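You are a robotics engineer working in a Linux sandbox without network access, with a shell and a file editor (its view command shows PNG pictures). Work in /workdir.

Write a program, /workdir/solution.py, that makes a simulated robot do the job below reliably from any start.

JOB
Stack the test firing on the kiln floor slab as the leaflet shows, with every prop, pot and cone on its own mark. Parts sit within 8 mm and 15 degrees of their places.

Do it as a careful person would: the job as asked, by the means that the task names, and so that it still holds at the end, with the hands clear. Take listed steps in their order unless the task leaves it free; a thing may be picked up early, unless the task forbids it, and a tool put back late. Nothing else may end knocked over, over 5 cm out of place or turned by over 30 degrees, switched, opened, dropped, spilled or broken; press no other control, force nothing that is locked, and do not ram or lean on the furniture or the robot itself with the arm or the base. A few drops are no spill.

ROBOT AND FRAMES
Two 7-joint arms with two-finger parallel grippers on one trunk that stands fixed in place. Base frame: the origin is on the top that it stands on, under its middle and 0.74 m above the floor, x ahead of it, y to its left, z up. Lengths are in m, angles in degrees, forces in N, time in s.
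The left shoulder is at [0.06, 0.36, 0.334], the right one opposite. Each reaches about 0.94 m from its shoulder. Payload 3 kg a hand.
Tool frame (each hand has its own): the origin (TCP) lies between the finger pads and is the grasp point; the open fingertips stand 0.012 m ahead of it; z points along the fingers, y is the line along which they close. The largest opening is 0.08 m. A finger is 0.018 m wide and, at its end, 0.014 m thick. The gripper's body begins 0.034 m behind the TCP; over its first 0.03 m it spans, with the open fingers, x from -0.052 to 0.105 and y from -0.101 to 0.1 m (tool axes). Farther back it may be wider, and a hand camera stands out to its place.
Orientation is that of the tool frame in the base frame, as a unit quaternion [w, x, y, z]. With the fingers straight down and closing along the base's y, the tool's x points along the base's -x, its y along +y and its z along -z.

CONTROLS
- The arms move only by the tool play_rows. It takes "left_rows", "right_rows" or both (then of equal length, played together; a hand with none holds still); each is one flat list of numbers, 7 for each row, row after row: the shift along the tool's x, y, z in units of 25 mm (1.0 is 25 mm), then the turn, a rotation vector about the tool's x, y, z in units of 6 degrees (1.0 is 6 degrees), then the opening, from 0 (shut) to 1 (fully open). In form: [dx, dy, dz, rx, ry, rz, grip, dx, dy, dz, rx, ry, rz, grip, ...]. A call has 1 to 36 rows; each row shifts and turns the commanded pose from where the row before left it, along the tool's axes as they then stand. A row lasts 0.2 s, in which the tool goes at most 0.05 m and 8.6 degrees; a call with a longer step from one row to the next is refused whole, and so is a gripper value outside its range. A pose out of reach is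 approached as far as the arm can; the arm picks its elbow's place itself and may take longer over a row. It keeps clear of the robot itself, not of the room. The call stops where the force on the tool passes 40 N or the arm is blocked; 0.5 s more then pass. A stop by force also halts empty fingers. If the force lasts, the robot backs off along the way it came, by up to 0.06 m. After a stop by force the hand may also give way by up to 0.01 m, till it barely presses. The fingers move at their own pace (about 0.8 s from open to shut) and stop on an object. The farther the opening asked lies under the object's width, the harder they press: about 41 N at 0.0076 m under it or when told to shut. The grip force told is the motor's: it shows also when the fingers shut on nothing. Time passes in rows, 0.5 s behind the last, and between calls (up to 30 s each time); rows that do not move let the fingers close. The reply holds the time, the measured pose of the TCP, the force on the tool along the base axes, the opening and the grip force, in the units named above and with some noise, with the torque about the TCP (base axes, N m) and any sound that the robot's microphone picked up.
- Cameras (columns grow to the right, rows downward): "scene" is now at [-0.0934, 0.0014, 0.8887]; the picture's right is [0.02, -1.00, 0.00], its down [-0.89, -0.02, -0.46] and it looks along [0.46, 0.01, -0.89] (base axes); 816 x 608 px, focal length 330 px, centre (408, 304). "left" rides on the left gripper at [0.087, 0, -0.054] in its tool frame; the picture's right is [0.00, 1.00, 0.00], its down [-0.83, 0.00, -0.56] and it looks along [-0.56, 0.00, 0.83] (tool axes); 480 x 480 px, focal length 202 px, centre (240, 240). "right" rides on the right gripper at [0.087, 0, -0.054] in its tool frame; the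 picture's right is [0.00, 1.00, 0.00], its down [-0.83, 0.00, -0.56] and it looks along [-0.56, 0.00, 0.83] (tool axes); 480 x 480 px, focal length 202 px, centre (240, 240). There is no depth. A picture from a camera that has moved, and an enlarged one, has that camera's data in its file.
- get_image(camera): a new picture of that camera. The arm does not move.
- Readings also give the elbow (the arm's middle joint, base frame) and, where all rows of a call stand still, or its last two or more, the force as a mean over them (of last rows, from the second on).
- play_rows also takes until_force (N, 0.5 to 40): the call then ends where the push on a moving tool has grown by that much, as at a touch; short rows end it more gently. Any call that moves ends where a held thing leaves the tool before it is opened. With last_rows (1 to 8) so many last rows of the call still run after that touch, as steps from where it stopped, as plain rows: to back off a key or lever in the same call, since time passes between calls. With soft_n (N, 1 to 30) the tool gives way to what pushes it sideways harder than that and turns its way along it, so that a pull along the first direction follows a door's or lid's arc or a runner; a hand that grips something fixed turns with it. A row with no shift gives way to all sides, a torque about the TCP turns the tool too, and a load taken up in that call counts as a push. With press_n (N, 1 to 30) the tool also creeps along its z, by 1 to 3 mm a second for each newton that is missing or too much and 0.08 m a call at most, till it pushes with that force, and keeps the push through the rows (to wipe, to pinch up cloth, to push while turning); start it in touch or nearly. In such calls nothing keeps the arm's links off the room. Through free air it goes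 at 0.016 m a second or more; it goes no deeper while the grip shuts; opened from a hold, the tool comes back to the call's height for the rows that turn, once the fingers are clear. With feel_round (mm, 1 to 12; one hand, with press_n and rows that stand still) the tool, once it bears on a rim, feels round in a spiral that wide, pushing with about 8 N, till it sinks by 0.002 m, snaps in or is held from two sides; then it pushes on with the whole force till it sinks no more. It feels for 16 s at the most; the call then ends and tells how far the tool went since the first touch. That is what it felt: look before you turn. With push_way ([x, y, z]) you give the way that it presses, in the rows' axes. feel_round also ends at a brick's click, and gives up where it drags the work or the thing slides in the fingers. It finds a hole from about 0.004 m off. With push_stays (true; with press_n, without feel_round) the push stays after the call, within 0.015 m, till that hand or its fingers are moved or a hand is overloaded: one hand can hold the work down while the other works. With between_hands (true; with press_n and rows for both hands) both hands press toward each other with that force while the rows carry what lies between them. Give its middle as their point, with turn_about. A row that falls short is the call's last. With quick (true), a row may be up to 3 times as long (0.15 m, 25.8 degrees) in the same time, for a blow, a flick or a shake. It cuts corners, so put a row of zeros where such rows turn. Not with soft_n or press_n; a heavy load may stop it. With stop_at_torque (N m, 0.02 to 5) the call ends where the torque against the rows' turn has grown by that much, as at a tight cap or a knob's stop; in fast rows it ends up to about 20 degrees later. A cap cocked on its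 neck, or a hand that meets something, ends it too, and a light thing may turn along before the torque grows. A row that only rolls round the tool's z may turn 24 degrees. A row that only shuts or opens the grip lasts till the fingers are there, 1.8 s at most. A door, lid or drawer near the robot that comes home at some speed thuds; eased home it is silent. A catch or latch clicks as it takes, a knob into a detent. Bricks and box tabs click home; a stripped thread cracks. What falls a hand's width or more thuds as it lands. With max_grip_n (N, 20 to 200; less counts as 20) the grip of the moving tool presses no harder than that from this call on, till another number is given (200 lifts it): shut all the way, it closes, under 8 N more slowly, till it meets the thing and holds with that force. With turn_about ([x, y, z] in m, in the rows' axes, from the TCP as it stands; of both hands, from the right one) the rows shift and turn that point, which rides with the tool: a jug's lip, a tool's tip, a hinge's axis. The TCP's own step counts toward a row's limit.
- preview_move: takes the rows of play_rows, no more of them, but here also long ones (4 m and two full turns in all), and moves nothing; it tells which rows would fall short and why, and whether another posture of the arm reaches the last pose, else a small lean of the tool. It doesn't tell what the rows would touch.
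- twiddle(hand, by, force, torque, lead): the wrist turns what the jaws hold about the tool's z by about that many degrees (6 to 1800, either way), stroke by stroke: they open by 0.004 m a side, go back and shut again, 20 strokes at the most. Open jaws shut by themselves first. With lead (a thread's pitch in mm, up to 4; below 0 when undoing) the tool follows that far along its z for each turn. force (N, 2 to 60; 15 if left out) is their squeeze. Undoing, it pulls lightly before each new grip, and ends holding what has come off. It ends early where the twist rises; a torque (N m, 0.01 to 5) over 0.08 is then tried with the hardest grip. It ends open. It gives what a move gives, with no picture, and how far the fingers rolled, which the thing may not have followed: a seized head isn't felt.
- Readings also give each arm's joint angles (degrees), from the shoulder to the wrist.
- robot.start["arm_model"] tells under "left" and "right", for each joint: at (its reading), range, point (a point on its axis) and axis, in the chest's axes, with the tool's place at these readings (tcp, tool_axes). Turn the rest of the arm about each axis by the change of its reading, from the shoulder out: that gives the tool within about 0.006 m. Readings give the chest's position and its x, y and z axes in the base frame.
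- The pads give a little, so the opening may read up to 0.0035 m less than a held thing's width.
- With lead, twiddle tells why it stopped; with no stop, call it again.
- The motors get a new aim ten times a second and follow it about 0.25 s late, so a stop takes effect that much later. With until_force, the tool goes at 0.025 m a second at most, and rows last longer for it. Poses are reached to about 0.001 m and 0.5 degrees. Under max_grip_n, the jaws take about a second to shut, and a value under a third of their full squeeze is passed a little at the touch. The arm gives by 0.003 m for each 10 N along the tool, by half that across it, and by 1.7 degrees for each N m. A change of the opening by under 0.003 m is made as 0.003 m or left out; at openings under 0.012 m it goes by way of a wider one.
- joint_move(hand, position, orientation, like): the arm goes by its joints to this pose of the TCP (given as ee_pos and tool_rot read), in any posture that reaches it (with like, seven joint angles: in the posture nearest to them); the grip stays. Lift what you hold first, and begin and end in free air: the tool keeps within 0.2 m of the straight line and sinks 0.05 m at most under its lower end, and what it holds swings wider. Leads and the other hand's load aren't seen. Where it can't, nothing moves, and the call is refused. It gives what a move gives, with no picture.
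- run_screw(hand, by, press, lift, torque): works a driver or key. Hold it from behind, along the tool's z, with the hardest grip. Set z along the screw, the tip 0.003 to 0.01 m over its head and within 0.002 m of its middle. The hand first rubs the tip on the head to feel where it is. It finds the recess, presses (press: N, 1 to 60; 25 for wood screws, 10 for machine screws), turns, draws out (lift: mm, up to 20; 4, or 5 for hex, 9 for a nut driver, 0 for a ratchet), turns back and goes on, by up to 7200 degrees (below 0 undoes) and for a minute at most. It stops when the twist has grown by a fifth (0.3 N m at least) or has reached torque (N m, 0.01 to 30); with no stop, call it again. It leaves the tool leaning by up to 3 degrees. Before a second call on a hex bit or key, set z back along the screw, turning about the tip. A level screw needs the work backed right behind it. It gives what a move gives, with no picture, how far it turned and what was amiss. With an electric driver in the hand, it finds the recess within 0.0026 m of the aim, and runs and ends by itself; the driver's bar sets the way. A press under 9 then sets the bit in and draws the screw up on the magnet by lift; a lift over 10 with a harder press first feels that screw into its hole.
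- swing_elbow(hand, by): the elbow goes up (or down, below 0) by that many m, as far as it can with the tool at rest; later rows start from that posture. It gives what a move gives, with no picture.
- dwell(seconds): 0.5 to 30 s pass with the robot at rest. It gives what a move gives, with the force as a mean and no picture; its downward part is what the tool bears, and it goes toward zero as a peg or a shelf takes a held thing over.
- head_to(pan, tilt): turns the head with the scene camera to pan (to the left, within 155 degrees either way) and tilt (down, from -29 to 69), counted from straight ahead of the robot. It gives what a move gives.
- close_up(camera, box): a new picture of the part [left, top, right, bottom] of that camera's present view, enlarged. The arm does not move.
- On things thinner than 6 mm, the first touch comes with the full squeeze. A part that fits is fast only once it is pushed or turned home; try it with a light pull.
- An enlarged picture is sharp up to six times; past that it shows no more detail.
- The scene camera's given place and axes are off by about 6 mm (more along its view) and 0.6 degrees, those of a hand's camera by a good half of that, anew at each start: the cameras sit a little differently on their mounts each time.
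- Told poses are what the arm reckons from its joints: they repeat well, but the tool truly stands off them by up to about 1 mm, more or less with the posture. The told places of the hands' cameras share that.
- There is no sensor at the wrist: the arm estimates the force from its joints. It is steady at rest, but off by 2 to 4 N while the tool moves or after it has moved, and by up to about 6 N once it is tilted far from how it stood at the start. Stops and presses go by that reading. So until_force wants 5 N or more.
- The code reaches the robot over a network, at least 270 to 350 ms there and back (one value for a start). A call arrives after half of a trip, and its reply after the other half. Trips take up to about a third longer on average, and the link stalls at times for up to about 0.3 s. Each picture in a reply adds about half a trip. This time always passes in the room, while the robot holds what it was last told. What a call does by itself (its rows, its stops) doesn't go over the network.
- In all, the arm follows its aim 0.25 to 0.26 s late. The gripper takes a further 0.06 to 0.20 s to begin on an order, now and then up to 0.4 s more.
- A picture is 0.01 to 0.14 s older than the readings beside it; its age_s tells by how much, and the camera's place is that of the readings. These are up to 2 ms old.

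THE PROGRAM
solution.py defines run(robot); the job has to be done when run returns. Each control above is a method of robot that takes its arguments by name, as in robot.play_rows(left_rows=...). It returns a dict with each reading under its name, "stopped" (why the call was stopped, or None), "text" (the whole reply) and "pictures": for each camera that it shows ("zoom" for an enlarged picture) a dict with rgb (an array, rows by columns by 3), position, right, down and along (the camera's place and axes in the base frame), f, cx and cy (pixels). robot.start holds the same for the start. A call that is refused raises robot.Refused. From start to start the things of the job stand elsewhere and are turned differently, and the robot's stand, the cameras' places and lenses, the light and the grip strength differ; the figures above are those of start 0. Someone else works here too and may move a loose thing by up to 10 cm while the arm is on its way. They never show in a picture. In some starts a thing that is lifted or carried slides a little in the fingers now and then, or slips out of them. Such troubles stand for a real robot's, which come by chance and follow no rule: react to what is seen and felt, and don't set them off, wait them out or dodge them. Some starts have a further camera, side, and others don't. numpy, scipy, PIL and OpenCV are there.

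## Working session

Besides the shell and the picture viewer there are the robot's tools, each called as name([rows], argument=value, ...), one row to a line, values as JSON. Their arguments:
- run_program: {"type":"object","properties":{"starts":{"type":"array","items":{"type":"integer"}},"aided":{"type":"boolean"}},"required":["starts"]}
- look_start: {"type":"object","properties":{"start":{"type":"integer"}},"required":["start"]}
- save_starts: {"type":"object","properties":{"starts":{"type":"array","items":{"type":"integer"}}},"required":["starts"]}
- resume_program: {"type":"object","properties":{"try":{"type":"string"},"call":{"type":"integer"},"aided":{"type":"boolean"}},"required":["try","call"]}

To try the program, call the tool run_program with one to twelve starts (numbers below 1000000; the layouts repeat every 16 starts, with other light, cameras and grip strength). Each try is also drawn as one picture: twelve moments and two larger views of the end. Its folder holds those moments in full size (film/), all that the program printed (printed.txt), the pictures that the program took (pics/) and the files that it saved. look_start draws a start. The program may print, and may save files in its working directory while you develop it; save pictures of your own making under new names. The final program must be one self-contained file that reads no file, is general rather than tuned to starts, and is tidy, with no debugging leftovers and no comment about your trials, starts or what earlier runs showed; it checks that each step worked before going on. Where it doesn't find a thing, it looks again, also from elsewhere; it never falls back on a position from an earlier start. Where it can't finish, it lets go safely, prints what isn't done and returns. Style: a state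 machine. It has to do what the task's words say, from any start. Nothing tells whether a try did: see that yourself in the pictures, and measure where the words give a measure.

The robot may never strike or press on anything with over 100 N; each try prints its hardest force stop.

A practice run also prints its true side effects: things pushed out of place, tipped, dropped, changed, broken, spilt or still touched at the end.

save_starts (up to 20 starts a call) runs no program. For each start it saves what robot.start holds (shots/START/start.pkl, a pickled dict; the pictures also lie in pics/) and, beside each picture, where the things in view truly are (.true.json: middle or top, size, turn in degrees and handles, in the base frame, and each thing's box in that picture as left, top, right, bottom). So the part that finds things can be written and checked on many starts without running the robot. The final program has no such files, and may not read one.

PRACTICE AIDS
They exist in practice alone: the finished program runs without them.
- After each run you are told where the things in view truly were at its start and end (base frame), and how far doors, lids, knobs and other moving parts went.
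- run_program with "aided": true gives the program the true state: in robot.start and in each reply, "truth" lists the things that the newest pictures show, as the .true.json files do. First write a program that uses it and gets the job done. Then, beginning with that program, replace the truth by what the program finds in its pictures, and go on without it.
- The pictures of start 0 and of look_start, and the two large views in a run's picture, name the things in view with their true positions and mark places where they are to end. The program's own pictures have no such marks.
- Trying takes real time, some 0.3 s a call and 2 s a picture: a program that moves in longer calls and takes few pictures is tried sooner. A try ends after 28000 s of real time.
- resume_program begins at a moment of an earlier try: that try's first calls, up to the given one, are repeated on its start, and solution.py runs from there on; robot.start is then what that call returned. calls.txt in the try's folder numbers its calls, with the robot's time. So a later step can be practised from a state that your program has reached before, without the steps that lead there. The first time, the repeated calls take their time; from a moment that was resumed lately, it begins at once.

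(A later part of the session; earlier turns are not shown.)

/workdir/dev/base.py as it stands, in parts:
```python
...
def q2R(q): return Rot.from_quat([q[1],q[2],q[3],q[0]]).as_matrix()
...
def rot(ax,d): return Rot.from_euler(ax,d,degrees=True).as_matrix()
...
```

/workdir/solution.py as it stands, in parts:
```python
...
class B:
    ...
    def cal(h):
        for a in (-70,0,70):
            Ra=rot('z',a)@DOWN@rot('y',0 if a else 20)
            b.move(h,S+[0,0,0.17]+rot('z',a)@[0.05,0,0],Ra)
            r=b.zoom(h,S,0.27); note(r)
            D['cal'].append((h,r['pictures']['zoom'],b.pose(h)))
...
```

run_program(starts=[0,1,4,5,6,7,9,10,13,14], aided=true)

```text
start 0: the program ran to its end; ended at 41 s after 32 calls; force stops 0; side effects: none; picture: runs/007_start0/film.png
truly, at the start (base frame, m): kiln floor slab middle [0.362, 0.088, 0.009], turned 47.0 degrees; kiln prop middle [0.419, -0.195, 0.03], turned -84.0 degrees; kiln prop middle [0.343, -0.194, 0.039], turned -57.0 degrees; kiln prop middle [0.486, -0.135, 0.03], turned 128.0 degrees; round kiln shelf middle [0.186, -0.1, 0.033], turned 42.0 degrees; green bud vase middle [0.718, 0.126, 0.024], turned -117.0 degrees; blue test beaker middle [0.477, -0.044, 0.02], turned -62.0 degrees; red thumb pot middle [0.665, 0.331, 0.019], turned -37.0 degrees; yellow brush jar middle [0.57, -0.024, 0.021], turned -94.0 degrees; cone holder middle [0.534, 0.337, 0.017], turned 126.0 degrees; pink firing cone middle [0.616, 0.13, 0.037], turned 46.0 degrees; white firing cone middle [0.654, 0.169, 0.037], turned 46.0 degrees; teal firing cone middle [0.578, 0.09, 0.037], turned 46.0 degrees; test ware board middle [0.544, 0.199, 0.005], turned 46.0 degrees; firing leaflet middle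 [0.197, 0.225, 0.133], turned 45.0 degrees; yellow painting shirt middle [0.559, 0.543, 0.033], its own corners (two of the hem, then the upper outer ends) [[0.626, 0.491, 0.002], [0.566, 0.531, 0.001], [0.597, 0.644, 0.001], [0.549, 0.449, 0.001]], the middle of its top edge [0.516, 0.624, 0.002], 21% lying open
truly, at the end (base frame, m): kiln floor slab middle [0.362, 0.088, 0.009], turned 47.0 degrees; kiln prop middle [0.419, -0.195, 0.03], turned -84.0 degrees; kiln prop middle [0.343, -0.194, 0.039], turned -57.0 degrees; kiln prop middle [0.486, -0.135, 0.03], turned 128.0 degrees; round kiln shelf middle [0.186, -0.1, 0.033], turned 42.0 degrees; green bud vase middle [0.718, 0.126, 0.024], turned -117.0 degrees; blue test beaker middle [0.477, -0.044, 0.02], turned -62.0 degrees; red thumb pot middle [0.665, 0.331, 0.019], turned -37.0 degrees; yellow brush jar middle [0.57, -0.024, 0.021], turned -94.0 degrees; cone holder middle [0.534, 0.337, 0.017], turned 126.0 degrees; pink firing cone middle [0.616, 0.13, 0.037], turned 46.0 degrees; white firing cone middle [0.654, 0.169, 0.037], turned 46.0 degrees; teal firing cone middle [0.578, 0.09, 0.037], turned 46.0 degrees; firing leaflet middle [0.197, 0.225, 0.133], turned 45.0 degrees; test ware board middle [0.544, 0.199, 0.005], turned 46.0 degrees; kiln furniture board middle [0.214, -0.131, 0.015], turned 42.0 degrees

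start 1: the program ran to its end; ended at 39 s after 32 calls; force stops 0; side effects: none; picture: runs/007_start1/film.png
truly, at the start (base frame, m): kiln floor slab middle [0.46, 0.008, 0.009], turned 81.0 degrees; kiln prop middle [0.626, -0.379, 0.03], turned 9.0 degrees; kiln prop middle [0.623, 0.041, 0.03], turned 109.0 degrees; kiln prop middle [0.67, -0.263, 0.03], turned 146.0 degrees; round kiln shelf middle [0.458, -0.24, 0.033], turned 90.0 degrees; green bud vase middle [0.277, 0.316, 0.024], turned -67.0 degrees; blue test beaker middle [0.669, 0.24, 0.02], turned 113.0 degrees; red thumb pot middle [0.64, 0.104, 0.019], turned -177.0 degrees; yellow brush jar middle [0.435, 0.32, 0.03], turned -70.0 degrees; cone holder middle [0.639, -0.056, 0.008], turned 160.0 degrees; pink firing cone middle [0.6, 0.24, 0.037], turned 90.0 degrees; white firing cone middle [0.6, 0.295, 0.037], turned 90.0 degrees; teal firing cone middle [0.6, 0.185, 0.037], turned 90.0 degrees; test ware board middle [0.5, 0.24, 0.005], turned 90.0 degrees; kiln furniture board middle [0.5, -0.24, 0.015], turned 90.0 degrees
truly, at the end (base frame, m): kiln floor slab middle [0.46, 0.008, 0.009], turned 81.0 degrees; kiln prop middle [0.626, -0.379, 0.03], turned 9.0 degrees; kiln prop middle [0.623, 0.041, 0.03], turned 109.0 degrees; kiln prop middle [0.67, -0.263, 0.03], turned 146.0 degrees; round kiln shelf middle [0.458, -0.24, 0.033], turned 90.0 degrees; green bud vase middle [0.277, 0.316, 0.024], turned -67.0 degrees; blue test beaker middle [0.669, 0.24, 0.02], turned 113.0 degrees; red thumb pot middle [0.64, 0.104, 0.019], turned -177.0 degrees; yellow brush jar middle [0.435, 0.32, 0.03], turned -70.0 degrees; cone holder middle [0.639, -0.056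, 0.008], turned 160.0 degrees; pink firing cone middle [0.6, 0.24, 0.037], turned 90.0 degrees; white firing cone middle [0.6, 0.295, 0.037], turned 90.0 degrees; teal firing cone middle [0.6, 0.185, 0.037], turned 90.0 degrees; test ware board middle [0.5, 0.24, 0.005], turned 90.0 degrees; firing leaflet middle [0.229, -0.003, 0.133], turned 93.0 degrees; kiln furniture board middle [0.5, -0.24, 0.015], turned 90.0 degrees

start 4: the program ran to its end; ended at 40 s after 32 calls; force stops 0; side effects: none; picture: runs/007_start4/film.png
truly, at the start (base frame, m): kiln floor slab middle [0.455, -0.014, 0.009], turned 82.0 degrees; kiln prop middle [0.678, -0.223, 0.03], turned -99.0 degrees; kiln prop middle [0.632, -0.12, 0.03], turned -37.0 degrees; kiln prop middle [0.689, -0.16, 0.03], turned 85.0 degrees; round kiln shelf middle [0.466, -0.252, 0.033], turned 90.0 degrees; green bud vase middle [0.586, 0.402, 0.016], turned 7.0 degrees; blue test beaker middle [0.645, -0.061, 0.02], turned -74.0 degrees; red thumb pot middle [0.344, 0.303, 0.016], turned 84.0 degrees; yellow brush jar middle [0.443, 0.233, 0.03], turned -72.0 degrees; cone holder middle [0.616, 0.06, 0.008], turned -150.0 degrees; pink firing cone middle [0.625, 0.251, 0.037], turned 94.0 degrees; white firing cone middle [0.621, 0.306, 0.037], turned 94.0 degrees; teal firing cone middle [0.629, 0.196, 0.037], turned 94.0 degrees; test ware board middle [0.526, 0.244, 0.005], turned 94.0 degrees; kiln furniture board middle [0.508, -0.252, 0.015], turned 90.0 degrees; firing leaflet middle [0.235, -0.001, 0.133], turned 91.0 degrees
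truly, at the end (base frame, m): kiln floor slab middle [0.455, -0.014, 0.009], turned 82.0 degrees; kiln prop middle [0.678, -0.223, 0.03], turned -99.0 degrees; kiln prop middle [0.632, -0.12, 0.03], turned -37.0 degrees; kiln prop middle [0.689, -0.16, 0.03], turned 85.0 degrees; round kiln shelf middle [0.466, -0.252, 0.033], turned 90.0 degrees; green bud vase middle [0.586, 0.402, 0.016], turned 7.0 degrees; blue test beaker middle [0.645, -0.061, 0.02], turned -74.0 degrees; red thumb pot middle [0.344, 0.303, 0.016], turned 84.0 degrees; yellow brush jar middle [0.443, 0.233, 0.03], turned -72.0 degrees; cone holder middle [0.616, 0.06, 0.008], turned -150.0 degrees; pink firing cone middle [0.625, 0.251, 0.037], turned 94.0 degrees; white firing cone middle [0.621, 0.306, 0.037], turned 94.0 degrees; teal firing cone middle [0.629, 0.196, 0.037], turned 94.0 degrees; firing leaflet middle [0.235, -0.001, 0.133], turned 91.0 degrees; test ware board middle [0.526, 0.244, 0.005], turned 94.0 degrees; kiln furniture board middle [0.508, -0.252, 0.015], turned 90.0 degrees

start 5: the program ran to its end; ended at 38 s after 32 calls; force stops 0; side effects: none; picture: runs/007_start5/film.png
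truly, at the start (base frame, m): kiln floor slab middle [0.468, 0.002, 0.009], turned 79.0 degrees; kiln prop middle [0.671, -0.255, 0.03], turned 170.0 degrees; kiln prop middle [0.631, 0.078, 0.03], turned -90.0 degrees; kiln prop middle [0.653, -0.025, 0.03], turned -84.0 degrees; round kiln shelf middle [0.45, -0.249, 0.033], turned 92.0 degrees; green bud vase middle [0.435, 0.152, 0.033], turned -65.0 degrees; blue test beaker middle [0.657, -0.086, 0.02], turned 91.0 degrees; red thumb pot middle [0.343, 0.356, 0.019], turned -58.0 degrees; yellow brush jar middle [0.694, 0.134, 0.015], turned 89.0 degrees; cone holder middle [0.537, 0.181, 0.017], turned -99.0 degrees; pink firing cone middle [0.611, 0.234, 0.037], turned 89.0 degrees; white firing cone middle [0.612, 0.289, 0.037], turned 89.0 degrees; teal firing cone middle [0.609, 0.179, 0.037], turned 89.0 degrees; test ware board middle [0.511, 0.237, 0.005], turned 89.0 degrees; kiln furniture board middle [0.492, -0.248, 0.015], turned 92.0 degrees; yellow painting shirt middle [0.261, 0.48, 0.033], its own corners (two of the hem, then the upper outer ends) [[0.345, 0.49, 0.002], [0.275, 0.476, 0.001], [0.216, 0.578, 0.001], [0.321, 0.406, 0.001]], the middle of its top edge [0.174, 0.506, 0.002], 21% lying open
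truly, at the end (base frame, m): kiln floor slab middle [0.468, 0.002, 0.009], turned 79.0 degrees; kiln prop middle [0.671, -0.255, 0.03], turned 170.0 degrees; kiln prop middle [0.631, 0.078, 0.03], turned -90.0 degrees; kiln prop middle [0.653, -0.025, 0.03], turned -84.0 degrees; round kiln shelf middle [0.45, -0.249, 0.033], turned 92.0 degrees; green bud vase middle [0.435, 0.152, 0.033], turned -65.0 degrees; blue test beaker middle [0.657, -0.086, 0.02], turned 91.0 degrees; red thumb pot middle [0.343, 0.356, 0.019], turned -58.0 degrees; yellow brush jar middle [0.694, 0.134, 0.015], turned 89.0 degrees; cone holder middle [0.537, 0.181, 0.017], turned -99.0 degrees; pink firing cone middle [0.611, 0.234, 0.037], turned 89.0 degrees; white firing cone middle [0.612, 0.289, 0.037], turned 89.0 degrees; teal firing cone middle [0.609, 0.179, 0.037], turned 89.0 degrees; test ware board middle [0.511, 0.237, 0.005], turned 89.0 degrees; firing leaflet middle [0.237, -0.019, 0.133], turned 90.0 degrees; kiln furniture board middle [0.492, -0.248, 0.015], turned 92.0 degrees

start 6: the program ran to its end; ended at 36 s after 32 calls; force stops 0; side effects: none; picture: runs/007_start6/film.png
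truly, at the start (base frame, m): kiln floor slab middle [0.47, -0.026, 0.009], turned 84.0 degrees; kiln prop middle [0.621, -0.372, 0.013], turned -176.0 degrees; kiln prop middle [0.614, -0.44, 0.03], turned -122.0 degrees; kiln prop middle [0.614, -0.09, 0.03], turned 6.0 degrees; round kiln shelf middle [0.452, -0.239, 0.033], turned 91.0 degrees; green bud vase middle [0.382, 0.237, 0.033], turned 13.0 degrees; blue test beaker middle [0.621, 0.003, 0.02], turned 30.0 degrees; red thumb pot middle [0.456, 0.402, 0.019], turned -123.0 degrees; yellow brush jar middle [0.628, 0.063, 0.021], turned -40.0 degrees; cone holder middle [0.552, 0.234, 0.017], turned 92.0 degrees; pink firing cone middle [0.612, 0.236, 0.037], turned 92.0 degrees; white firing cone middle [0.609, 0.291, 0.037], turned 92.0 degrees; teal firing cone middle [0.614, 0.181, 0.037], turned 92.0 degrees; kiln furniture board middle [0.494, -0.239, 0.015], turned 91.0 degrees; test ware board middle [0.512, 0.232, 0.005], turned 92.0 degrees; yellow painting shirt middle [0.261, 0.48, 0.033], its own corners (two of the hem, then the upper outer ends) [[0.345, 0.49, 0.002], [0.275, 0.476, 0.001], [0.216, 0.578, 0.001], [0.321, 0.406, 0.001]], the middle of its top edge [0.174, 0.506, 0.002], 21% lying open
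truly, at the end (base frame, m): kiln floor slab middle [0.47, -0.026, 0.009], turned 84.0 degrees; kiln prop middle [0.621, -0.372, 0.013], turned -176.0 degrees; kiln prop middle [0.614, -0.44, 0.03], turned -122.0 degrees; kiln prop middle [0.614, -0.09, 0.03], turned 6.0 degrees; round kiln shelf middle [0.452, -0.239, 0.033], turned 91.0 degrees; green bud vase middle [0.382, 0.237, 0.033], turned 13.0 degrees; blue test beaker middle [0.621, 0.003, 0.02], turned 30.0 degrees; red thumb pot middle [0.456, 0.402, 0.019], turned -123.0 degrees; yellow brush jar middle [0.628, 0.063, 0.021], turned -40.0 degrees; cone holder middle [0.552, 0.234, 0.017], turned 92.0 degrees; pink firing cone middle [0.612, 0.236, 0.037], turned 92.0 degrees; white firing cone middle [0.609, 0.291, 0.037], turned 92.0 degrees; teal firing cone middle [0.614, 0.181, 0.037], turned 92.0 degrees; test ware board middle [0.512, 0.232, 0.005], turned 92.0 degrees; firing leaflet middle [0.223, -0.02, 0.133], turned 95.0 degrees; kiln furniture board middle [0.494, -0.239, 0.015], turned 91.0 degrees

start 7: the program ran to its end; ended at 42 s after 32 calls; force stops 0; side effects: none; picture: runs/007_start7/film.png
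truly, at the start (base frame, m): kiln floor slab middle [0.45, 0.008, 0.009], turned 96.0 degrees; kiln prop middle [0.564, -0.216, 0.039], turned -71.0 degrees; kiln prop middle [0.613, -0.415, 0.03], turned -36.0 degrees; kiln prop middle [0.671, -0.272, 0.03], turned -55.0 degrees; round kiln shelf middle [0.45, -0.23, 0.033], turned 92.0 degrees; green bud vase middle [0.675, 0.286, 0.024], turned 95.0 degrees; blue test beaker middle [0.413, 0.405, 0.02], turned -132.0 degrees; red thumb pot middle [0.671, 0.178, 0.016], turned -92.0 degrees; yellow brush jar middle [0.308, 0.302, 0.015], turned -75.0 degrees; cone holder middle [0.454, 0.281, 0.017], turned -152.0 degrees; pink firing cone middle [0.59, 0.243, 0.037], turned 90.0 degrees; white firing cone middle [0.59, 0.298, 0.037], turned 90.0 degrees; teal firing cone middle [0.59, 0.188, 0.037], turned 90.0 degrees; kiln furniture board middle [0.492, -0.228, 0.015], turned 92.0 degrees; test ware board middle [0.49, 0.243, 0.005], turned 90.0 degrees; firing leaflet middle [0.223, 0.023, 0.133], turned 89.0 degrees
truly, at the end (base frame, m): kiln floor slab middle [0.45, 0.008, 0.009], turned 96.0 degrees; kiln prop middle [0.564, -0.216, 0.039], turned -71.0 degrees; kiln prop middle [0.613, -0.415, 0.03], turned -36.0 degrees; kiln prop middle [0.671, -0.272, 0.03], turned -55.0 degrees; round kiln shelf middle [0.45, -0.23, 0.033], turned 92.0 degrees; green bud vase middle [0.675, 0.286, 0.024], turned 95.0 degrees; blue test beaker middle [0.413, 0.405, 0.02], turned -132.0 degrees; red thumb pot middle [0.671, 0.178, 0.016], turned -92.0 degrees; yellow brush jar middle [0.308, 0.302, 0.015], turned -75.0 degrees; cone holder middle [0.454, 0.281, 0.017], turned -152.0 degrees; pink firing cone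 middle [0.59, 0.243, 0.037], turned 90.0 degrees; white firing cone middle [0.59, 0.298, 0.037], turned 90.0 degrees; teal firing cone middle [0.59, 0.188, 0.037], turned 90.0 degrees; firing leaflet middle [0.223, 0.023, 0.133], turned 89.0 degrees; test ware board middle [0.49, 0.243, 0.005], turned 90.0 degrees; kiln furniture board middle [0.492, -0.228, 0.015], turned 92.0 degrees

start 9: the program ran to its end; ended at 38 s after 32 calls; force stops 0; side effects: none; picture: runs/007_start9/film.png
truly, at the start (base frame, m): kiln floor slab middle [0.455, 0.025, 0.009], turned 98.0 degrees; kiln prop middle [0.595, -0.381, 0.03], turned -49.0 degrees; kiln prop middle [0.669, -0.413, 0.03], turned 22.0 degrees; kiln prop middle [0.612, -0.229, 0.039], turned -83.0 degrees; round kiln shelf middle [0.458, -0.24, 0.033], turned 90.0 degrees; green bud vase middle [0.591, 0.401, 0.016], turned 2.0 degrees; blue test beaker middle [0.463, 0.257, 0.029], turned -149.0 degrees; red thumb pot middle [0.609, -0.008, 0.019], turned 125.0 degrees; yellow brush jar middle [0.699, 0.193, 0.015], turned 82.0 degrees; cone holder middle [0.662, 0.304, 0.014], turned 104.0 degrees; pink firing cone middle [0.616, 0.248, 0.037], turned 91.0 degrees; white firing cone middle [0.615, 0.303, 0.037], turned 91.0 degrees; teal firing cone middle [0.616, 0.193, 0.037], turned 91.0 degrees; test ware board middle [0.516, 0.247, 0.005], turned 91.0 degrees; kiln furniture board middle [0.5, -0.24, 0.015], turned 90.0 degrees; yellow painting shirt middle [0.261, 0.48, 0.033], its own corners (two of the hem, then the upper outer ends) [[0.345, 0.489, 0.002], [0.275, 0.476, 0.001], [0.216, 0.578, 0.001], [0.321, 0.406, 0.001]], the middle of its top edge [0.174,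 0.506, 0.002], 21% lying open
truly, at the end (base frame, m): kiln floor slab middle [0.455, 0.025, 0.009], turned 98.0 degrees; kiln prop middle [0.595, -0.381, 0.03], turned -49.0 degrees; kiln prop middle [0.669, -0.413, 0.03], turned 22.0 degrees; kiln prop middle [0.612, -0.229, 0.039], turned -83.0 degrees; round kiln shelf middle [0.458, -0.24, 0.033], turned 90.0 degrees; green bud vase middle [0.591, 0.401, 0.016], turned 2.0 degrees; blue test beaker middle [0.463, 0.257, 0.029], turned -149.0 degrees; red thumb pot middle [0.609, -0.008, 0.019], turned 125.0 degrees; yellow brush jar middle [0.699, 0.193, 0.015], turned 82.0 degrees; cone holder middle [0.662, 0.304, 0.014], turned 104.0 degrees; pink firing cone middle [0.616, 0.248, 0.037], turned 91.0 degrees; white firing cone middle [0.615, 0.303, 0.037], turned 91.0 degrees; teal firing cone middle [0.616, 0.193, 0.037], turned 91.0 degrees; test ware board middle [0.516, 0.247, 0.005], turned 91.0 degrees; firing leaflet middle [0.229, 0.028, 0.133], turned 88.0 degrees; kiln furniture board middle [0.5, -0.24, 0.015], turned 90.0 degrees

start 10: the program ran to its end; ended at 41 s after 32 calls; force stops 0; side effects: none; picture: runs/007_start10/film.png
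truly, at the start (base frame, m): kiln floor slab middle [0.422, 0.08, 0.009], turned 96.0 degrees; kiln prop middle [0.575, -0.348, 0.03], turned -153.0 degrees; kiln prop middle [0.624, -0.141, 0.03], turned -127.0 degrees; kiln prop middle [0.622, -0.24, 0.03], turned -15.0 degrees; round kiln shelf middle [0.403, -0.199, 0.033], turned 88.0 degrees; green bud vase middle [0.499, 0.309, 0.033], turned 122.0 degrees; blue test beaker middle [0.472, 0.246, 0.029], turned 165.0 degrees; red thumb pot middle [0.626, 0.352, 0.019], turned 29.0 degrees; yellow brush jar middle [0.23, 0.35, 0.021], turned -123.0 degrees; cone holder middle [0.582, 0.045, 0.008], turned -32.0 degrees; pink firing cone middle [0.55, 0.29, 0.037], turned 90.0 degrees; white firing cone middle [0.55, 0.345, 0.037], turned 90.0 degrees; teal firing cone middle [0.55, 0.235, 0.037], turned 90.0 degrees; kiln furniture board middle [0.445, -0.2, 0.015], turned 88.0 degrees; test ware board middle [0.45, 0.29, 0.005], turned 90.0 degrees; firing leaflet middle [0.176, 0.049, 0.133], turned 88.0 degrees
truly, at the end (base frame, m): kiln floor slab middle [0.422, 0.08, 0.009], turned 96.0 degrees; kiln prop middle [0.575, -0.348, 0.03], turned -153.0 degrees; kiln prop middle [0.624, -0.141, 0.03], turned -127.0 degrees; kiln prop middle [0.622, -0.24, 0.03], turned -15.0 degrees; round kiln shelf middle [0.403, -0.199, 0.033], turned 88.0 degrees; green bud vase middle [0.499, 0.309, 0.033], turned 122.0 degrees; blue test beaker middle [0.472, 0.246, 0.029], turned 165.0 degrees; red thumb pot middle [0.626, 0.352, 0.019], turned 29.0 degrees; yellow brush jar middle [0.23, 0.35, 0.021], turned -123.0 degrees; cone holder middle [0.582, 0.045, 0.008], turned -32.0 degrees; pink firing cone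 middle [0.55, 0.29, 0.037], turned 90.0 degrees; white firing cone middle [0.55, 0.345, 0.037], turned 90.0 degrees; teal firing cone middle [0.55, 0.235, 0.037], turned 90.0 degrees; test ware board middle [0.45, 0.29, 0.005], turned 90.0 degrees; firing leaflet middle [0.176, 0.049, 0.133], turned 88.0 degrees; kiln furniture board middle [0.445, -0.2, 0.015], turned 88.0 degrees

start 13: the program ran to its end; ended at 42 s after 32 calls; force stops 0; side effects: none; picture: runs/007_start13/film.png
truly, at the start (base frame, m): kiln floor slab middle [0.467, -0.003, 0.009], turned 94.0 degrees; kiln prop middle [0.463, -0.386, 0.03], turned 34.0 degrees; kiln prop middle [0.664, 0.11, 0.03], turned -177.0 degrees; kiln prop middle [0.64, -0.2, 0.039], turned -150.0 degrees; round kiln shelf middle [0.474, -0.224, 0.033], turned 89.0 degrees; green bud vase middle [0.316, 0.269, 0.016], turned 84.0 degrees; blue test beaker middle [0.687, 0.201, 0.02], turned -51.0 degrees; red thumb pot middle [0.611, -0.081, 0.019], turned -110.0 degrees; yellow brush jar middle [0.514, 0.389, 0.021], turned 24.0 degrees; cone holder middle [0.449, 0.231, 0.017], turned -30.0 degrees; pink firing cone middle [0.6, 0.24, 0.037], turned 90.0 degrees; white firing cone middle [0.6, 0.295, 0.037], turned 90.0 degrees; teal firing cone middle [0.6, 0.185, 0.037], turned 90.0 degrees; kiln furniture board middle [0.516, -0.225, 0.015], turned 89.0 degrees; test ware board middle [0.5, 0.24, 0.005], turned 90.0 degrees
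truly, at the end (base frame, m): kiln floor slab middle [0.467, -0.003, 0.009], turned 94.0 degrees; kiln prop middle [0.463, -0.386, 0.03], turned 34.0 degrees; kiln prop middle [0.664, 0.11, 0.03], turned -177.0 degrees; kiln prop middle [0.64, -0.2, 0.039], turned -150.0 degrees; round kiln shelf middle [0.474, -0.224, 0.033], turned 89.0 degrees; green bud vase middle [0.316, 0.269, 0.016], turned 84.0 degrees; blue test beaker middle [0.687, 0.201, 0.02], turned -51.0 degrees; red thumb pot middle [0.611, -0.081, 0.019], turned -110.0 degrees; yellow brush jar middle [0.514, 0.389, 0.021], turned 24.0 degrees; cone holder middle [0.449, 0.231, 0.017], turned -30.0 degrees; pink firing cone middle [0.6, 0.24, 0.037], turned 90.0 degrees; white firing cone middle [0.6, 0.295, 0.037], turned 90.0 degrees; teal firing cone middle [0.6, 0.185, 0.037], turned 90.0 degrees; test ware board middle [0.5, 0.24, 0.005], turned 90.0 degrees; firing leaflet middle [0.23, -0.006, 0.133], turned 84.0 degrees; kiln furniture board middle [0.516, -0.225, 0.015], turned 89.0 degrees

start 14: the program ran to its end; ended at 42 s after 32 calls; force stops 0; side effects: none; picture: runs/007_start14/film.png
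truly, at the start (base frame, m): kiln floor slab middle [0.461, -0.002, 0.009], turned 84.0 degrees; kiln prop middle [0.65, 0.025, 0.03], turned 91.0 degrees; kiln prop middle [0.63, 0.079, 0.03], turned 40.0 degrees; kiln prop middle [0.388, -0.4, 0.03], turned -105.0 degrees; round kiln shelf middle [0.458, -0.24, 0.033], turned 90.0 degrees; green bud vase middle [0.666, 0.266, 0.024], turned 31.0 degrees; blue test beaker middle [0.438, 0.253, 0.029], turned 33.0 degrees; red thumb pot middle [0.555, 0.267, 0.028], turned -65.0 degrees; yellow brush jar middle [0.616, 0.334, 0.03], turned -13.0 degrees; cone holder middle [0.479, 0.395, 0.008], turned -32.0 degrees; pink firing cone middle [0.6, 0.24, 0.037], turned 90.0 degrees; white firing cone middle [0.6, 0.295, 0.037], turned 90.0 degrees; teal firing cone middle [0.6, 0.185, 0.037], turned 90.0 degrees; kiln furniture board middle [0.5, -0.24, 0.015], turned 90.0 degrees; test ware board middle [0.5, 0.24, 0.005], turned 90.0 degrees; firing leaflet middle [0.23, 0.001, 0.133], turned 91.0 degrees
truly, at the end (base frame, m): kiln floor slab middle [0.461, -0.002, 0.009], turned 84.0 degrees; kiln prop middle [0.65, 0.025, 0.03], turned 91.0 degrees; kiln prop middle [0.63, 0.079, 0.03], turned 40.0 degrees; kiln prop middle [0.388, -0.4, 0.03], turned -105.0 degrees; round kiln shelf middle [0.458, -0.24, 0.033], turned 90.0 degrees; green bud vase middle [0.666, 0.266, 0.024], turned 31.0 degrees; blue test beaker middle [0.438, 0.253, 0.029], turned 33.0 degrees; red thumb pot middle [0.555, 0.267, 0.028], turned -65.0 degrees; yellow brush jar middle [0.616, 0.334, 0.03], turned -13.0 degrees; cone holder middle [0.479, 0.395, 0.008], turned -32.0 degrees; pink firing cone middle [0.6, 0.24, 0.037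], turned 90.0 degrees; white firing cone middle [0.6, 0.295, 0.037], turned 90.0 degrees; teal firing cone middle [0.6, 0.185, 0.037], turned 90.0 degrees; firing leaflet middle [0.23, 0.001, 0.133], turned 91.0 degrees; test ware board middle [0.5, 0.24, 0.005], turned 90.0 degrees; kiln furniture board middle [0.5, -0.24, 0.015], turned 90.0 degrees
```

```bash
cd /workdir; ls runs; du -sh runs
```

```text
002_start9
003_start9
004_start9
006_start2
007_start0
007_start1
007_start10
007_start13
007_start14
007_start4
007_start5
007_start6
007_start7
007_start9
320M	runs
```

```bash
cd /workdir; python3 -c "
import pickle,numpy as np,cv2
from PIL import Image
ims=[]
for s in (0,6):
    D=pickle.load(open(f'runs/007_start{s}/data.pkl','rb'))
    for h,p,(t,R) in D['survey']+D['cal']:
        print(h,(R.T@(p['position']-t)).round(4),(R.T@p['along']).round(3))
    ims+=[cv2.resize(D['survey'][i][1]['rgb'],(600,600),interpolation=cv2.INTER_AREA) for i in (1,2,0)]
Image.fromarray(np.vstack([np.hstack(ims[:3]),np.hstack(ims[3:])])).save('dev/m.jpg',quality=90)
"
```

```text
left [ 0.0874  0.0001 -0.053 ] [-0.563 -0.001  0.826]
right [ 0.086  -0.0006 -0.0548] [-0.56  -0.001  0.828]
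left [ 0.0874  0.0012 -0.0529] [-0.563 -0.005  0.826]
right [ 0.0862 -0.0008 -0.0549] [-0.562 -0.001  0.827]
right [ 0.0863  0.0005 -0.0542] [-0.565  0.002  0.825]
right [ 0.0861 -0.0005 -0.0545] [-0.565 -0.005  0.825]
right [ 0.0872 -0.0006 -0.0544] [-0.561 -0.002  0.827]
left [ 0.087  -0.0004 -0.0537] [-0.564  0.001  0.826]
left [ 0.0876  0.0007 -0.0529] [-0.563 -0.002  0.826]
left [ 0.0871  0.0009 -0.0533] [-0.56  -0.001  0.829]
left [ 0.0871 -0.0004 -0.0533] [-0.563  0.     0.826]
right [ 0.0859  0.0003 -0.0554] [-0.56   0.002  0.829]
left [ 0.0869  0.0004 -0.053 ] [-0.563 -0.002  0.826]
right [ 0.0859  0.0006 -0.0547] [-0.562  0.002  0.827]
right [ 0.0869  0.0006 -0.0546] [-0.56   0.001  0.828]
right [ 0.0863  0.001  -0.0548] [-0.563  0.     0.827]
right [ 0.086  -0.0002 -0.0543] [-0.564 -0.     0.826]
left [ 0.0863 -0.0007 -0.0532] [-0.564 -0.001  0.826]
left [ 0.0868 -0.0006 -0.0533] [-0.565  0.001  0.825]
left [ 0.0871  0.0002 -0.053 ] [-0.564  0.     0.826]
```

View /workdir/dev/m.jpg

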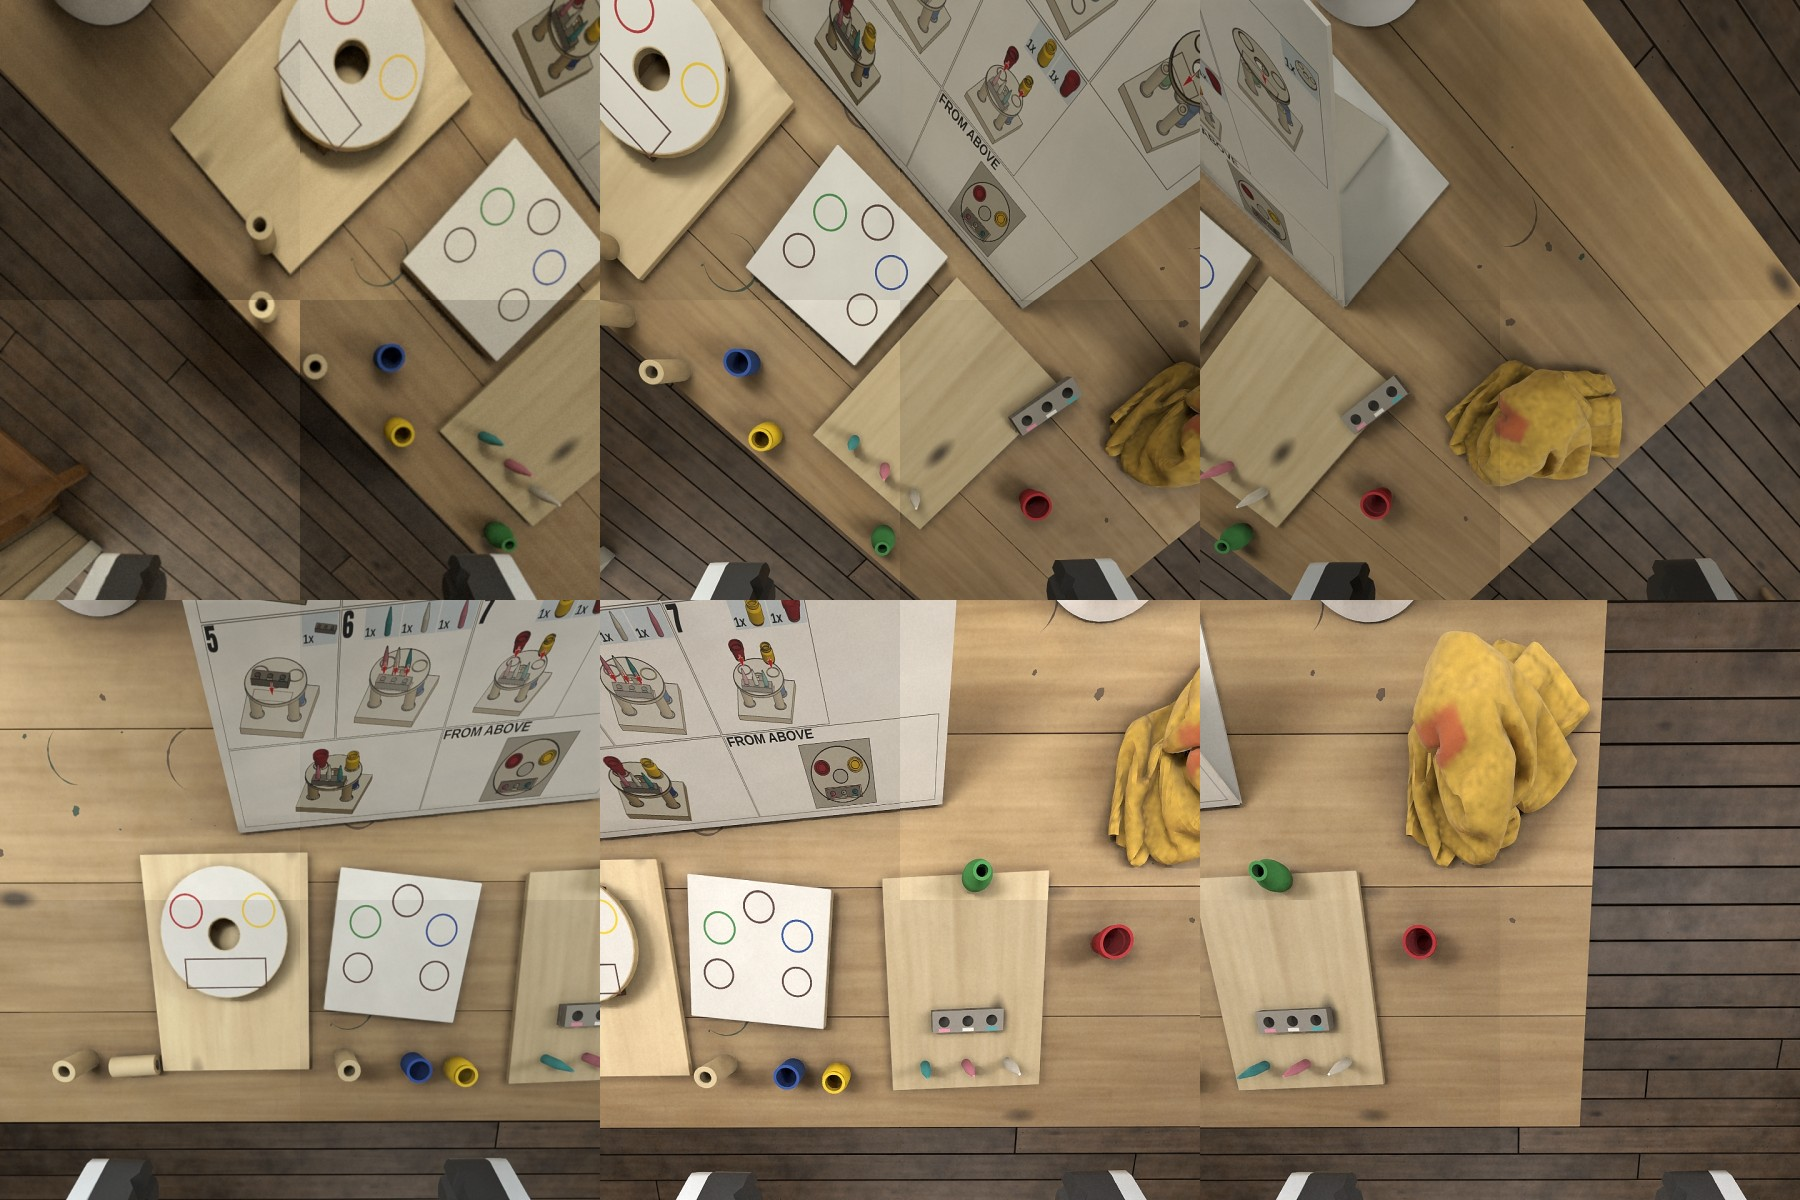

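```bash
cd /workdir; cat > dev/t1.py <<'EOF'
import pickle,numpy as np
from base import *
a=np.radians(34.2); M=np.array([[0,1,0],[-np.cos(a),0,-np.sin(a)],[-np.sin(a),0,np.cos(a)]])
np.set_printoptions(suppress=True,precision=2)
for s in (0,6,9):
    D=pickle.load(open(f'runs/007_start{s}/data.pkl','rb'))
    st=pickle.load(open(f'shots/{s}/start.pkl','rb'))
    for hh in ('left','right'):
      for h,p,(t,R) in [(hh,st['pictures'][hh],(np.array(st[hh+'_ee_pos']),q2R(st[hh+'_tool_rot'])))]+D['survey']+D['cal']:
        if h!=hh: continue
        Rc=np.array([p['right'],p['down'],p['along']]).T@M
        print(s,h,t,(p['position']-t-Rc@[0.0868,0,-0.054])*1000,np.degrees(Rot.from_matrix(R.T@Rc).as_rotvec()))
EOF
PYTHONPATH=dev python3 dev/t1.py
```

```text
0 left [0.5  0.28 0.34] [-0.22 -0.24 -0.53] [ 0.11 -0.09 -0.09]
0 left [0.54 0.5  0.42] [-0.82  0.05 -0.62] [ 0.13 -0.09 -0.07]
0 left [0.54 0.15 0.42] [-0.81  0.84 -0.77] [ 0.34 -0.06  0.  ]
0 left [0.38 0.04 0.18] [-0.1   0.07 -0.07] [ 0.15 -0.15 -0.28]
0 left [0.41 0.09 0.18] [-1.05  0.41 -0.68] [ 0.07 -0.07  0.14]
0 left [0.38 0.14 0.18] [-0.89 -0.15 -0.95] [-0.    0.15  0.07]
0 right [ 0.65 -0.23  0.26] [ 0.69 -0.35  0.54] [ 0.13 -0.09 -0.05]
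0 right [ 0.53 -0.15  0.42] [ 0.87 -0.64  0.33] [ 0.09  0.14 -0.05]
0 right [ 0.53 -0.5   0.42] [ 0.85 -0.81  0.63] [ 0.17 -0.02 -0.09]
0 right [0.38 0.04 0.18] [ 0.89 -0.38  0.55] [-0.01 -0.21 -0.15]
0 right [0.41 0.09 0.18] [ 1.03 -1.04  0.39] [ 0.15 -0.17  0.25]
0 right [0.38 0.14 0.18] [ 0.7  -0.71  0.31] [0.06 0.04 0.16]
6 left [0.57 0.36 0.32] [-0.07 -0.8  -1.04] [-0.09  0.08  0.03]
6 left [0.54 0.5  0.42] [-0.41 -0.4  -0.52] [-0.02 -0.07 -0.02]
6 left [0.53 0.15 0.42] [-0.31  0.22 -0.8 ] [ 0.15 -0.08  0.02]
6 left [ 0.49 -0.07  0.18] [-0.49 -0.79 -0.65] [ 0.11 -0.1  -0.06]
6 left [ 0.52 -0.03  0.18] [ 0.07 -0.48 -0.43] [ 0.03 -0.19 -0.13]
6 left [0.49 0.02 0.18] [-0.15 -0.12 -0.84] [-0.12 -0.1   0.16]
6 right [ 0.57 -0.25  0.28] [0.97 0.4  0.66] [-0.03  0.03 -0.05]
6 right [ 0.53 -0.15  0.42] [1.04 0.51 0.84] [-0.05  0.17 -0.09]
6 right [ 0.53 -0.5   0.42] [1.09 0.71 0.34] [-0.09  0.01 -0.02]
6 right [ 0.48 -0.07  0.18] [0.7  0.44 0.41] [ 0.07  0.12 -0.19]
6 right [ 0.52 -0.03  0.18] [0.75 0.83 0.59] [-0.15 -0.03  0.19]
6 right [0.49 0.02 0.18] [0.59 0.71 0.44] [-0.08 -0.1   0.12]
9 left [0.53 0.41 0.25] [-0.66  0.42 -0.83] [ 0.08 -0.04  0.07]
9 left [0.54 0.5  0.42] [-0.83  0.38 -0.67] [ 0.09 -0.09  0.05]
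9 left [0.53 0.15 0.42] [-0.84  0.19 -0.77] [ 0.21 -0.08  0.06]
9 left [ 0.47 -0.02  0.18] [-0.5   0.11 -0.69] [ 0.04 -0.19 -0.06]
9 left [0.51 0.03 0.18] [-0.99  0.53 -1.22] [ 0.05 -0.05  0.01]
9 left [0.47 0.07 0.18] [-0.99  0.1  -0.55] [0.07 0.07 0.14]
9 right [ 0.57 -0.08  0.29] [ 0.71 -1.13  0.97] [ 0.13 -0.11  0.07]
9 right [ 0.53 -0.15  0.42] [ 0.64 -0.87  0.43] [0.16 0.23 0.1 ]
9 right [ 0.53 -0.5   0.42] [ 0.45 -0.68  0.74] [ 0.07 -0.06  0.01]
9 right [ 0.47 -0.02  0.18] [ 0.16 -1.27  0.79] [ 0.04 -0.13 -0.02]
9 right [0.51 0.02 0.18] [ 0.29 -1.32  0.88] [ 0.13 -0.07  0.22]
9 right [0.47 0.07 0.18] [ 0.49 -1.01  0.98] [-0.02  0.05  0.23]
```

```bash
cd /workdir; cat > dev/t2.py <<'EOF'
import pickle,numpy as np,cv2
from base import *
from scipy.optimize import least_squares
np.set_printoptions(suppress=True,precision=2,linewidth=200)
def back(p,uv,z,x=np.zeros(6)):
    R=np.array([p['right'],p['down'],p['along']]); C=p['position']+R.T@x[:3]; R=Rot.from_rotvec(x[3:6]).as_matrix().T@R
    d=np.c_[(uv[:,0]+.5-p['cx'])/p['f'],(uv[:,1]+.5-p['cy'])/p['f'],np.ones(len(uv))]@R
    return (C+d*((z-C[2])/d[:,2])[:,None])[:,:2]
CAL={}
for s in (0,1,4,5,6,7,9,10,13,14):
    D=pickle.load(open(f'runs/007_start{s}/data.pkl','rb'))
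    S=[t for t in D['truth'] if t['name']=='kiln floor slab'][0]
    c=np.array(S['centre'][:2]); Rz=rot('z',S['yaw']-90)[:2,:2]
    nom=np.array([[.035,.045],[.035,-.045],[-.052,0],[-.02,.048],[-.02,-.048]])
    for hh in ('left','right'):
        obs=[]
        for h,p,_ in D['cal']:
            if h!=hh: continue
            g=p['rgb'].min(2).astype(np.float32); cl=cv2.morphologyEx(g,cv2.MORPH_CLOSE,np.ones((11,11)))
            m=(g<0.72*cl)&(cl>0.7*np.percentile(cl,95))
            uv=np.argwhere(m)[:,::-1].astype(float); P=(back(p,uv,0.018)-c)@Rz
            d=np.linalg.norm(P[:,None]-nom,axis=2); k=d.argmin(1); ok=d.min(1)<0.028
            obs.append((p,uv[ok],k[ok]))
        def res(x):
            cs=x[6:16].reshape(5,2)
            out=[]
            for p,uv,k in obs:
                P=(back(p,uv,0.018,x)-c)@Rz
                e=np.linalg.norm(P[:,None]-cs,axis=2)-x[16:]
                out.append(e[np.arange(len(e)),np.abs(e).argmin(1)])
            return np.concatenate(out)*1000
        r=least_squares(res,np.r_[np.zeros(6),nom.ravel(),[.02]*5],loss='soft_l1',x_scale=0.001)
        r=least_squares(res,r.x,loss='cauchy',x_scale=0.001)
        CAL[s,hh]=r.x[:6]
        print(s,hh[0],r.x[:3]*1000,np.degrees(r.x[3:6]),r.x[6:]*1000,np.percentile(abs(r.fun),[50,95]))
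pickle.dump(CAL,open('dev/cal.pkl','wb'))
EOF
PYTHONPATH=dev python3 dev/t2.py
```

```text
Traceback (most recent call last):
  File "/workdir/dev/t2.py", line 1, in <module>
    import pickle,numpy as np,cv2
ModuleNotFoundError: No module named 'cv2'
```

```bash
cd /workdir; python3 dev/t2.py
```

```text
0 l [-3.65 -2.24 -5.41] [-0.21  0.31  0.32] [ 26.6   47.42  27.6  -49.26 -56.61  -1.82 -28.23  45.33 -27.17 -48.36  17.69  17.66  17.67  18.16  18.14] [0.62 1.19]
0 r [-1.11 -0.39 -3.91] [-0.38 -0.06 -0.15] [ 28.48  49.03  29.51 -48.26 -55.19  -0.57 -26.69  46.85 -25.61 -47.33  17.8   17.77  17.76  18.26  18.25] [0.55 1.09]
1 l [-0.92 -0.71 -2.66] [-0.4   0.28 -0.25] [ 27.7   49.36  28.32 -47.85 -56.05   0.21 -27.36  47.46 -26.74 -46.67  17.77  17.76  17.74  18.24  18.24] [0.58 1.12]
1 r [-3.2  -0.55 -4.35] [ 0.17 -0.12  0.11] [ 27.33  47.43  27.37 -50.44 -57.44  -1.51 -28.14  45.92 -28.1  -48.97  17.9   17.88  17.9   18.37  18.37] [0.6  1.15]
4 l [ 1.18  0.   -9.71] [-0.19  0.17 -0.37] [ 28.38  48.96  27.33 -48.08 -56.14   1.33 -26.65  48.03 -27.64 -45.97  17.75  17.72  17.73  18.23  18.22] [0.55 1.06]
4 r [0.99 0.98 0.27] [-0.22 -0.   -0.11] [ 28.31  47.34  27.68 -50.21 -56.54  -0.85 -27.01  46.22 -27.65 -48.36  17.86  17.77  17.84  18.31  18.3 ] [0.58 1.13]
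5 l [ 1.91 -2.58  5.98] [-0.08  0.17  0.05] [ 29.85  48.26  30.51 -48.5  -53.53  -0.63 -24.94  46.37 -24.36 -47.31  17.68  17.71  17.67  18.15  18.17] [0.59 1.14]
5 r [-1.61 -4.58 -5.33] [-0.34  0.38  0.05] [ 27.91  49.29  28.44 -48.2  -56.19   0.08 -27.35  47.46 -26.82 -46.97  17.83  17.82  17.81  18.32  18.31] [0.6  1.16]
6 l [-1.85 -2.79  4.57] [-0.12 -0.07  0.24] [ 27.32  46.4   27.29 -49.33 -55.63  -1.42 -26.94  44.95 -27.   -47.83  17.51  17.49  17.51  17.99  17.98] [0.6  1.17]
6 r [ 0.19 -1.38 -1.51] [-0.54  0.13  0.22] [ 28.55  48.39  28.17 -48.57 -55.57   0.23 -26.42  47.09 -26.78 -46.84  17.73  17.73  17.71  18.21  18.22] [0.59 1.14]
7 l [ 0.58 -4.47 -2.1 ] [-0.09  0.11  0.03] [ 28.54  48.97  28.03 -47.52 -55.26   1.21 -26.15  47.79 -26.68 -45.72  17.64  17.64  17.64  18.12  18.13] [0.58 1.12]
7 r [ 2.86  1.16 -2.26] [-0.42  0.05  0.2 ] [ 26.91  48.18  26.22 -49.64 -58.15  -0.14 -28.5   47.08 -29.2  -47.75  17.86  17.86  17.88  18.33  18.34] [0.57 1.1 ]
9 l [-1.01 -5.01  2.37] [0.18 0.31 0.14] [ 27.02  47.88  26.8  -48.42 -56.47  -0.04 -27.56  46.52 -27.81 -46.77  17.59  17.61  17.6   18.07  18.09] [0.57 1.1 ]
9 r [-3.32 -1.94  0.68] [-0.08  0.7  -0.11] [ 28.14  47.64  28.71 -49.79 -55.86  -1.55 -27.05  45.78 -26.51 -48.56  17.81  17.83  17.79  18.29  18.3 ] [0.59 1.14]
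10 l [-1.05 -1.45  0.27] [-0.42 -0.24 -0.12] [ 27.5   48.57  27.55 -47.92 -56.04   0.3  -27.18  47.06 -27.13 -46.46  17.61  17.64  17.64  18.11  18.12] [0.58 1.11]
10 r [ 0.7  -2.45  5.39] [-0.27 -0.03  0.01] [ 27.96  47.61  27.71 -50.21 -57.    -1.05 -27.47  46.3  -27.78 -48.56  17.9   17.82  17.91  18.37  18.32] [0.59 1.15]
13 l [-5.22 -0.39 -5.25] [-0.7   0.39 -0.19] [ 27.97  48.57  27.6  -48.9  -56.57   0.17 -27.26  47.25 -27.57 -47.19  17.8   17.82  17.79  18.27  18.25] [0.56 1.09]
13 r [-0.71 -2.15  3.95] [ 0.01 -0.17  0.02] [ 29.03  47.13  28.32 -49.92 -55.31  -0.75 -25.98  46.03 -26.68 -47.98  17.75  17.77  17.74  18.23  18.24] [0.62 1.19]
14 l [-3.15  1.57  6.47] [-0.27 -0.27  0.1 ] [ 29.41  49.14  29.38 -48.29 -54.87   0.43 -25.76  47.61 -25.73 -46.79  17.77  17.81  17.77  18.24  18.25] [0.56 1.09]
14 r [ 0.83 -3.45  3.67] [-0.42  0.12 -0.03] [ 27.47  48.69  27.73 -48.34 -56.41  -0.01 -27.47  47.07 -27.28 -46.96  17.72  17.75  17.74  18.19  18.23] [0.59 1.15]
```

```bash
cd /workdir
cat > dev/t3.py <<'EOF'
import pickle,numpy as np,cv2
from base import *
CAL=pickle.load(open('dev/cal.pkl','rb'))
def proj(p,P,x):
    R=np.array([p['right'],p['down'],p['along']]); C=p['position']+R.T@x[:3]; R=Rot.from_rotvec(x[3:6]).as_matrix().T@R
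    d=(P-C)@R.T
    return d[...,:2]/d[...,2:]*p['f']+[p['cx']-.5,p['cy']-.5]
def ortho(p,x,c,R,half,n=800):
    g=(np.arange(n)-n/2)/(n/2)*half
    X,Y=np.meshgrid(g,g,indexing='ij'); P=np.stack([X,Y,0*X],-1)@R.T+c
    uv=proj(p,P,x).astype(np.float32)
    return cv2.remap(p['rgb'],uv[...,0],uv[...,1],cv2.INTER_CUBIC)
if __name__=='__main__':
    p=pickle.load(open('runs/004_start9/b0.pkl','rb'))[0]
    a=ortho(p,CAL[9,'right'],np.array([0.458,-0.24,0.0377]),np.eye(3),0.08)
    p=pickle.load(open('runs/004_start9/b3.pkl','rb'))[0]
    R=rot('z',14)@rot('x',0)@rot('y',16)
    b=ortho(p,CAL[9,'left'],np.array([0.662,0.304,0.0135])+R@[0,0,0.008],R,0.05)
    Image.fromarray(np.hstack([a,b])).save('dev/m.jpg',quality=92)
EOF
python3 dev/t3.py
```

```text
(no output)
```

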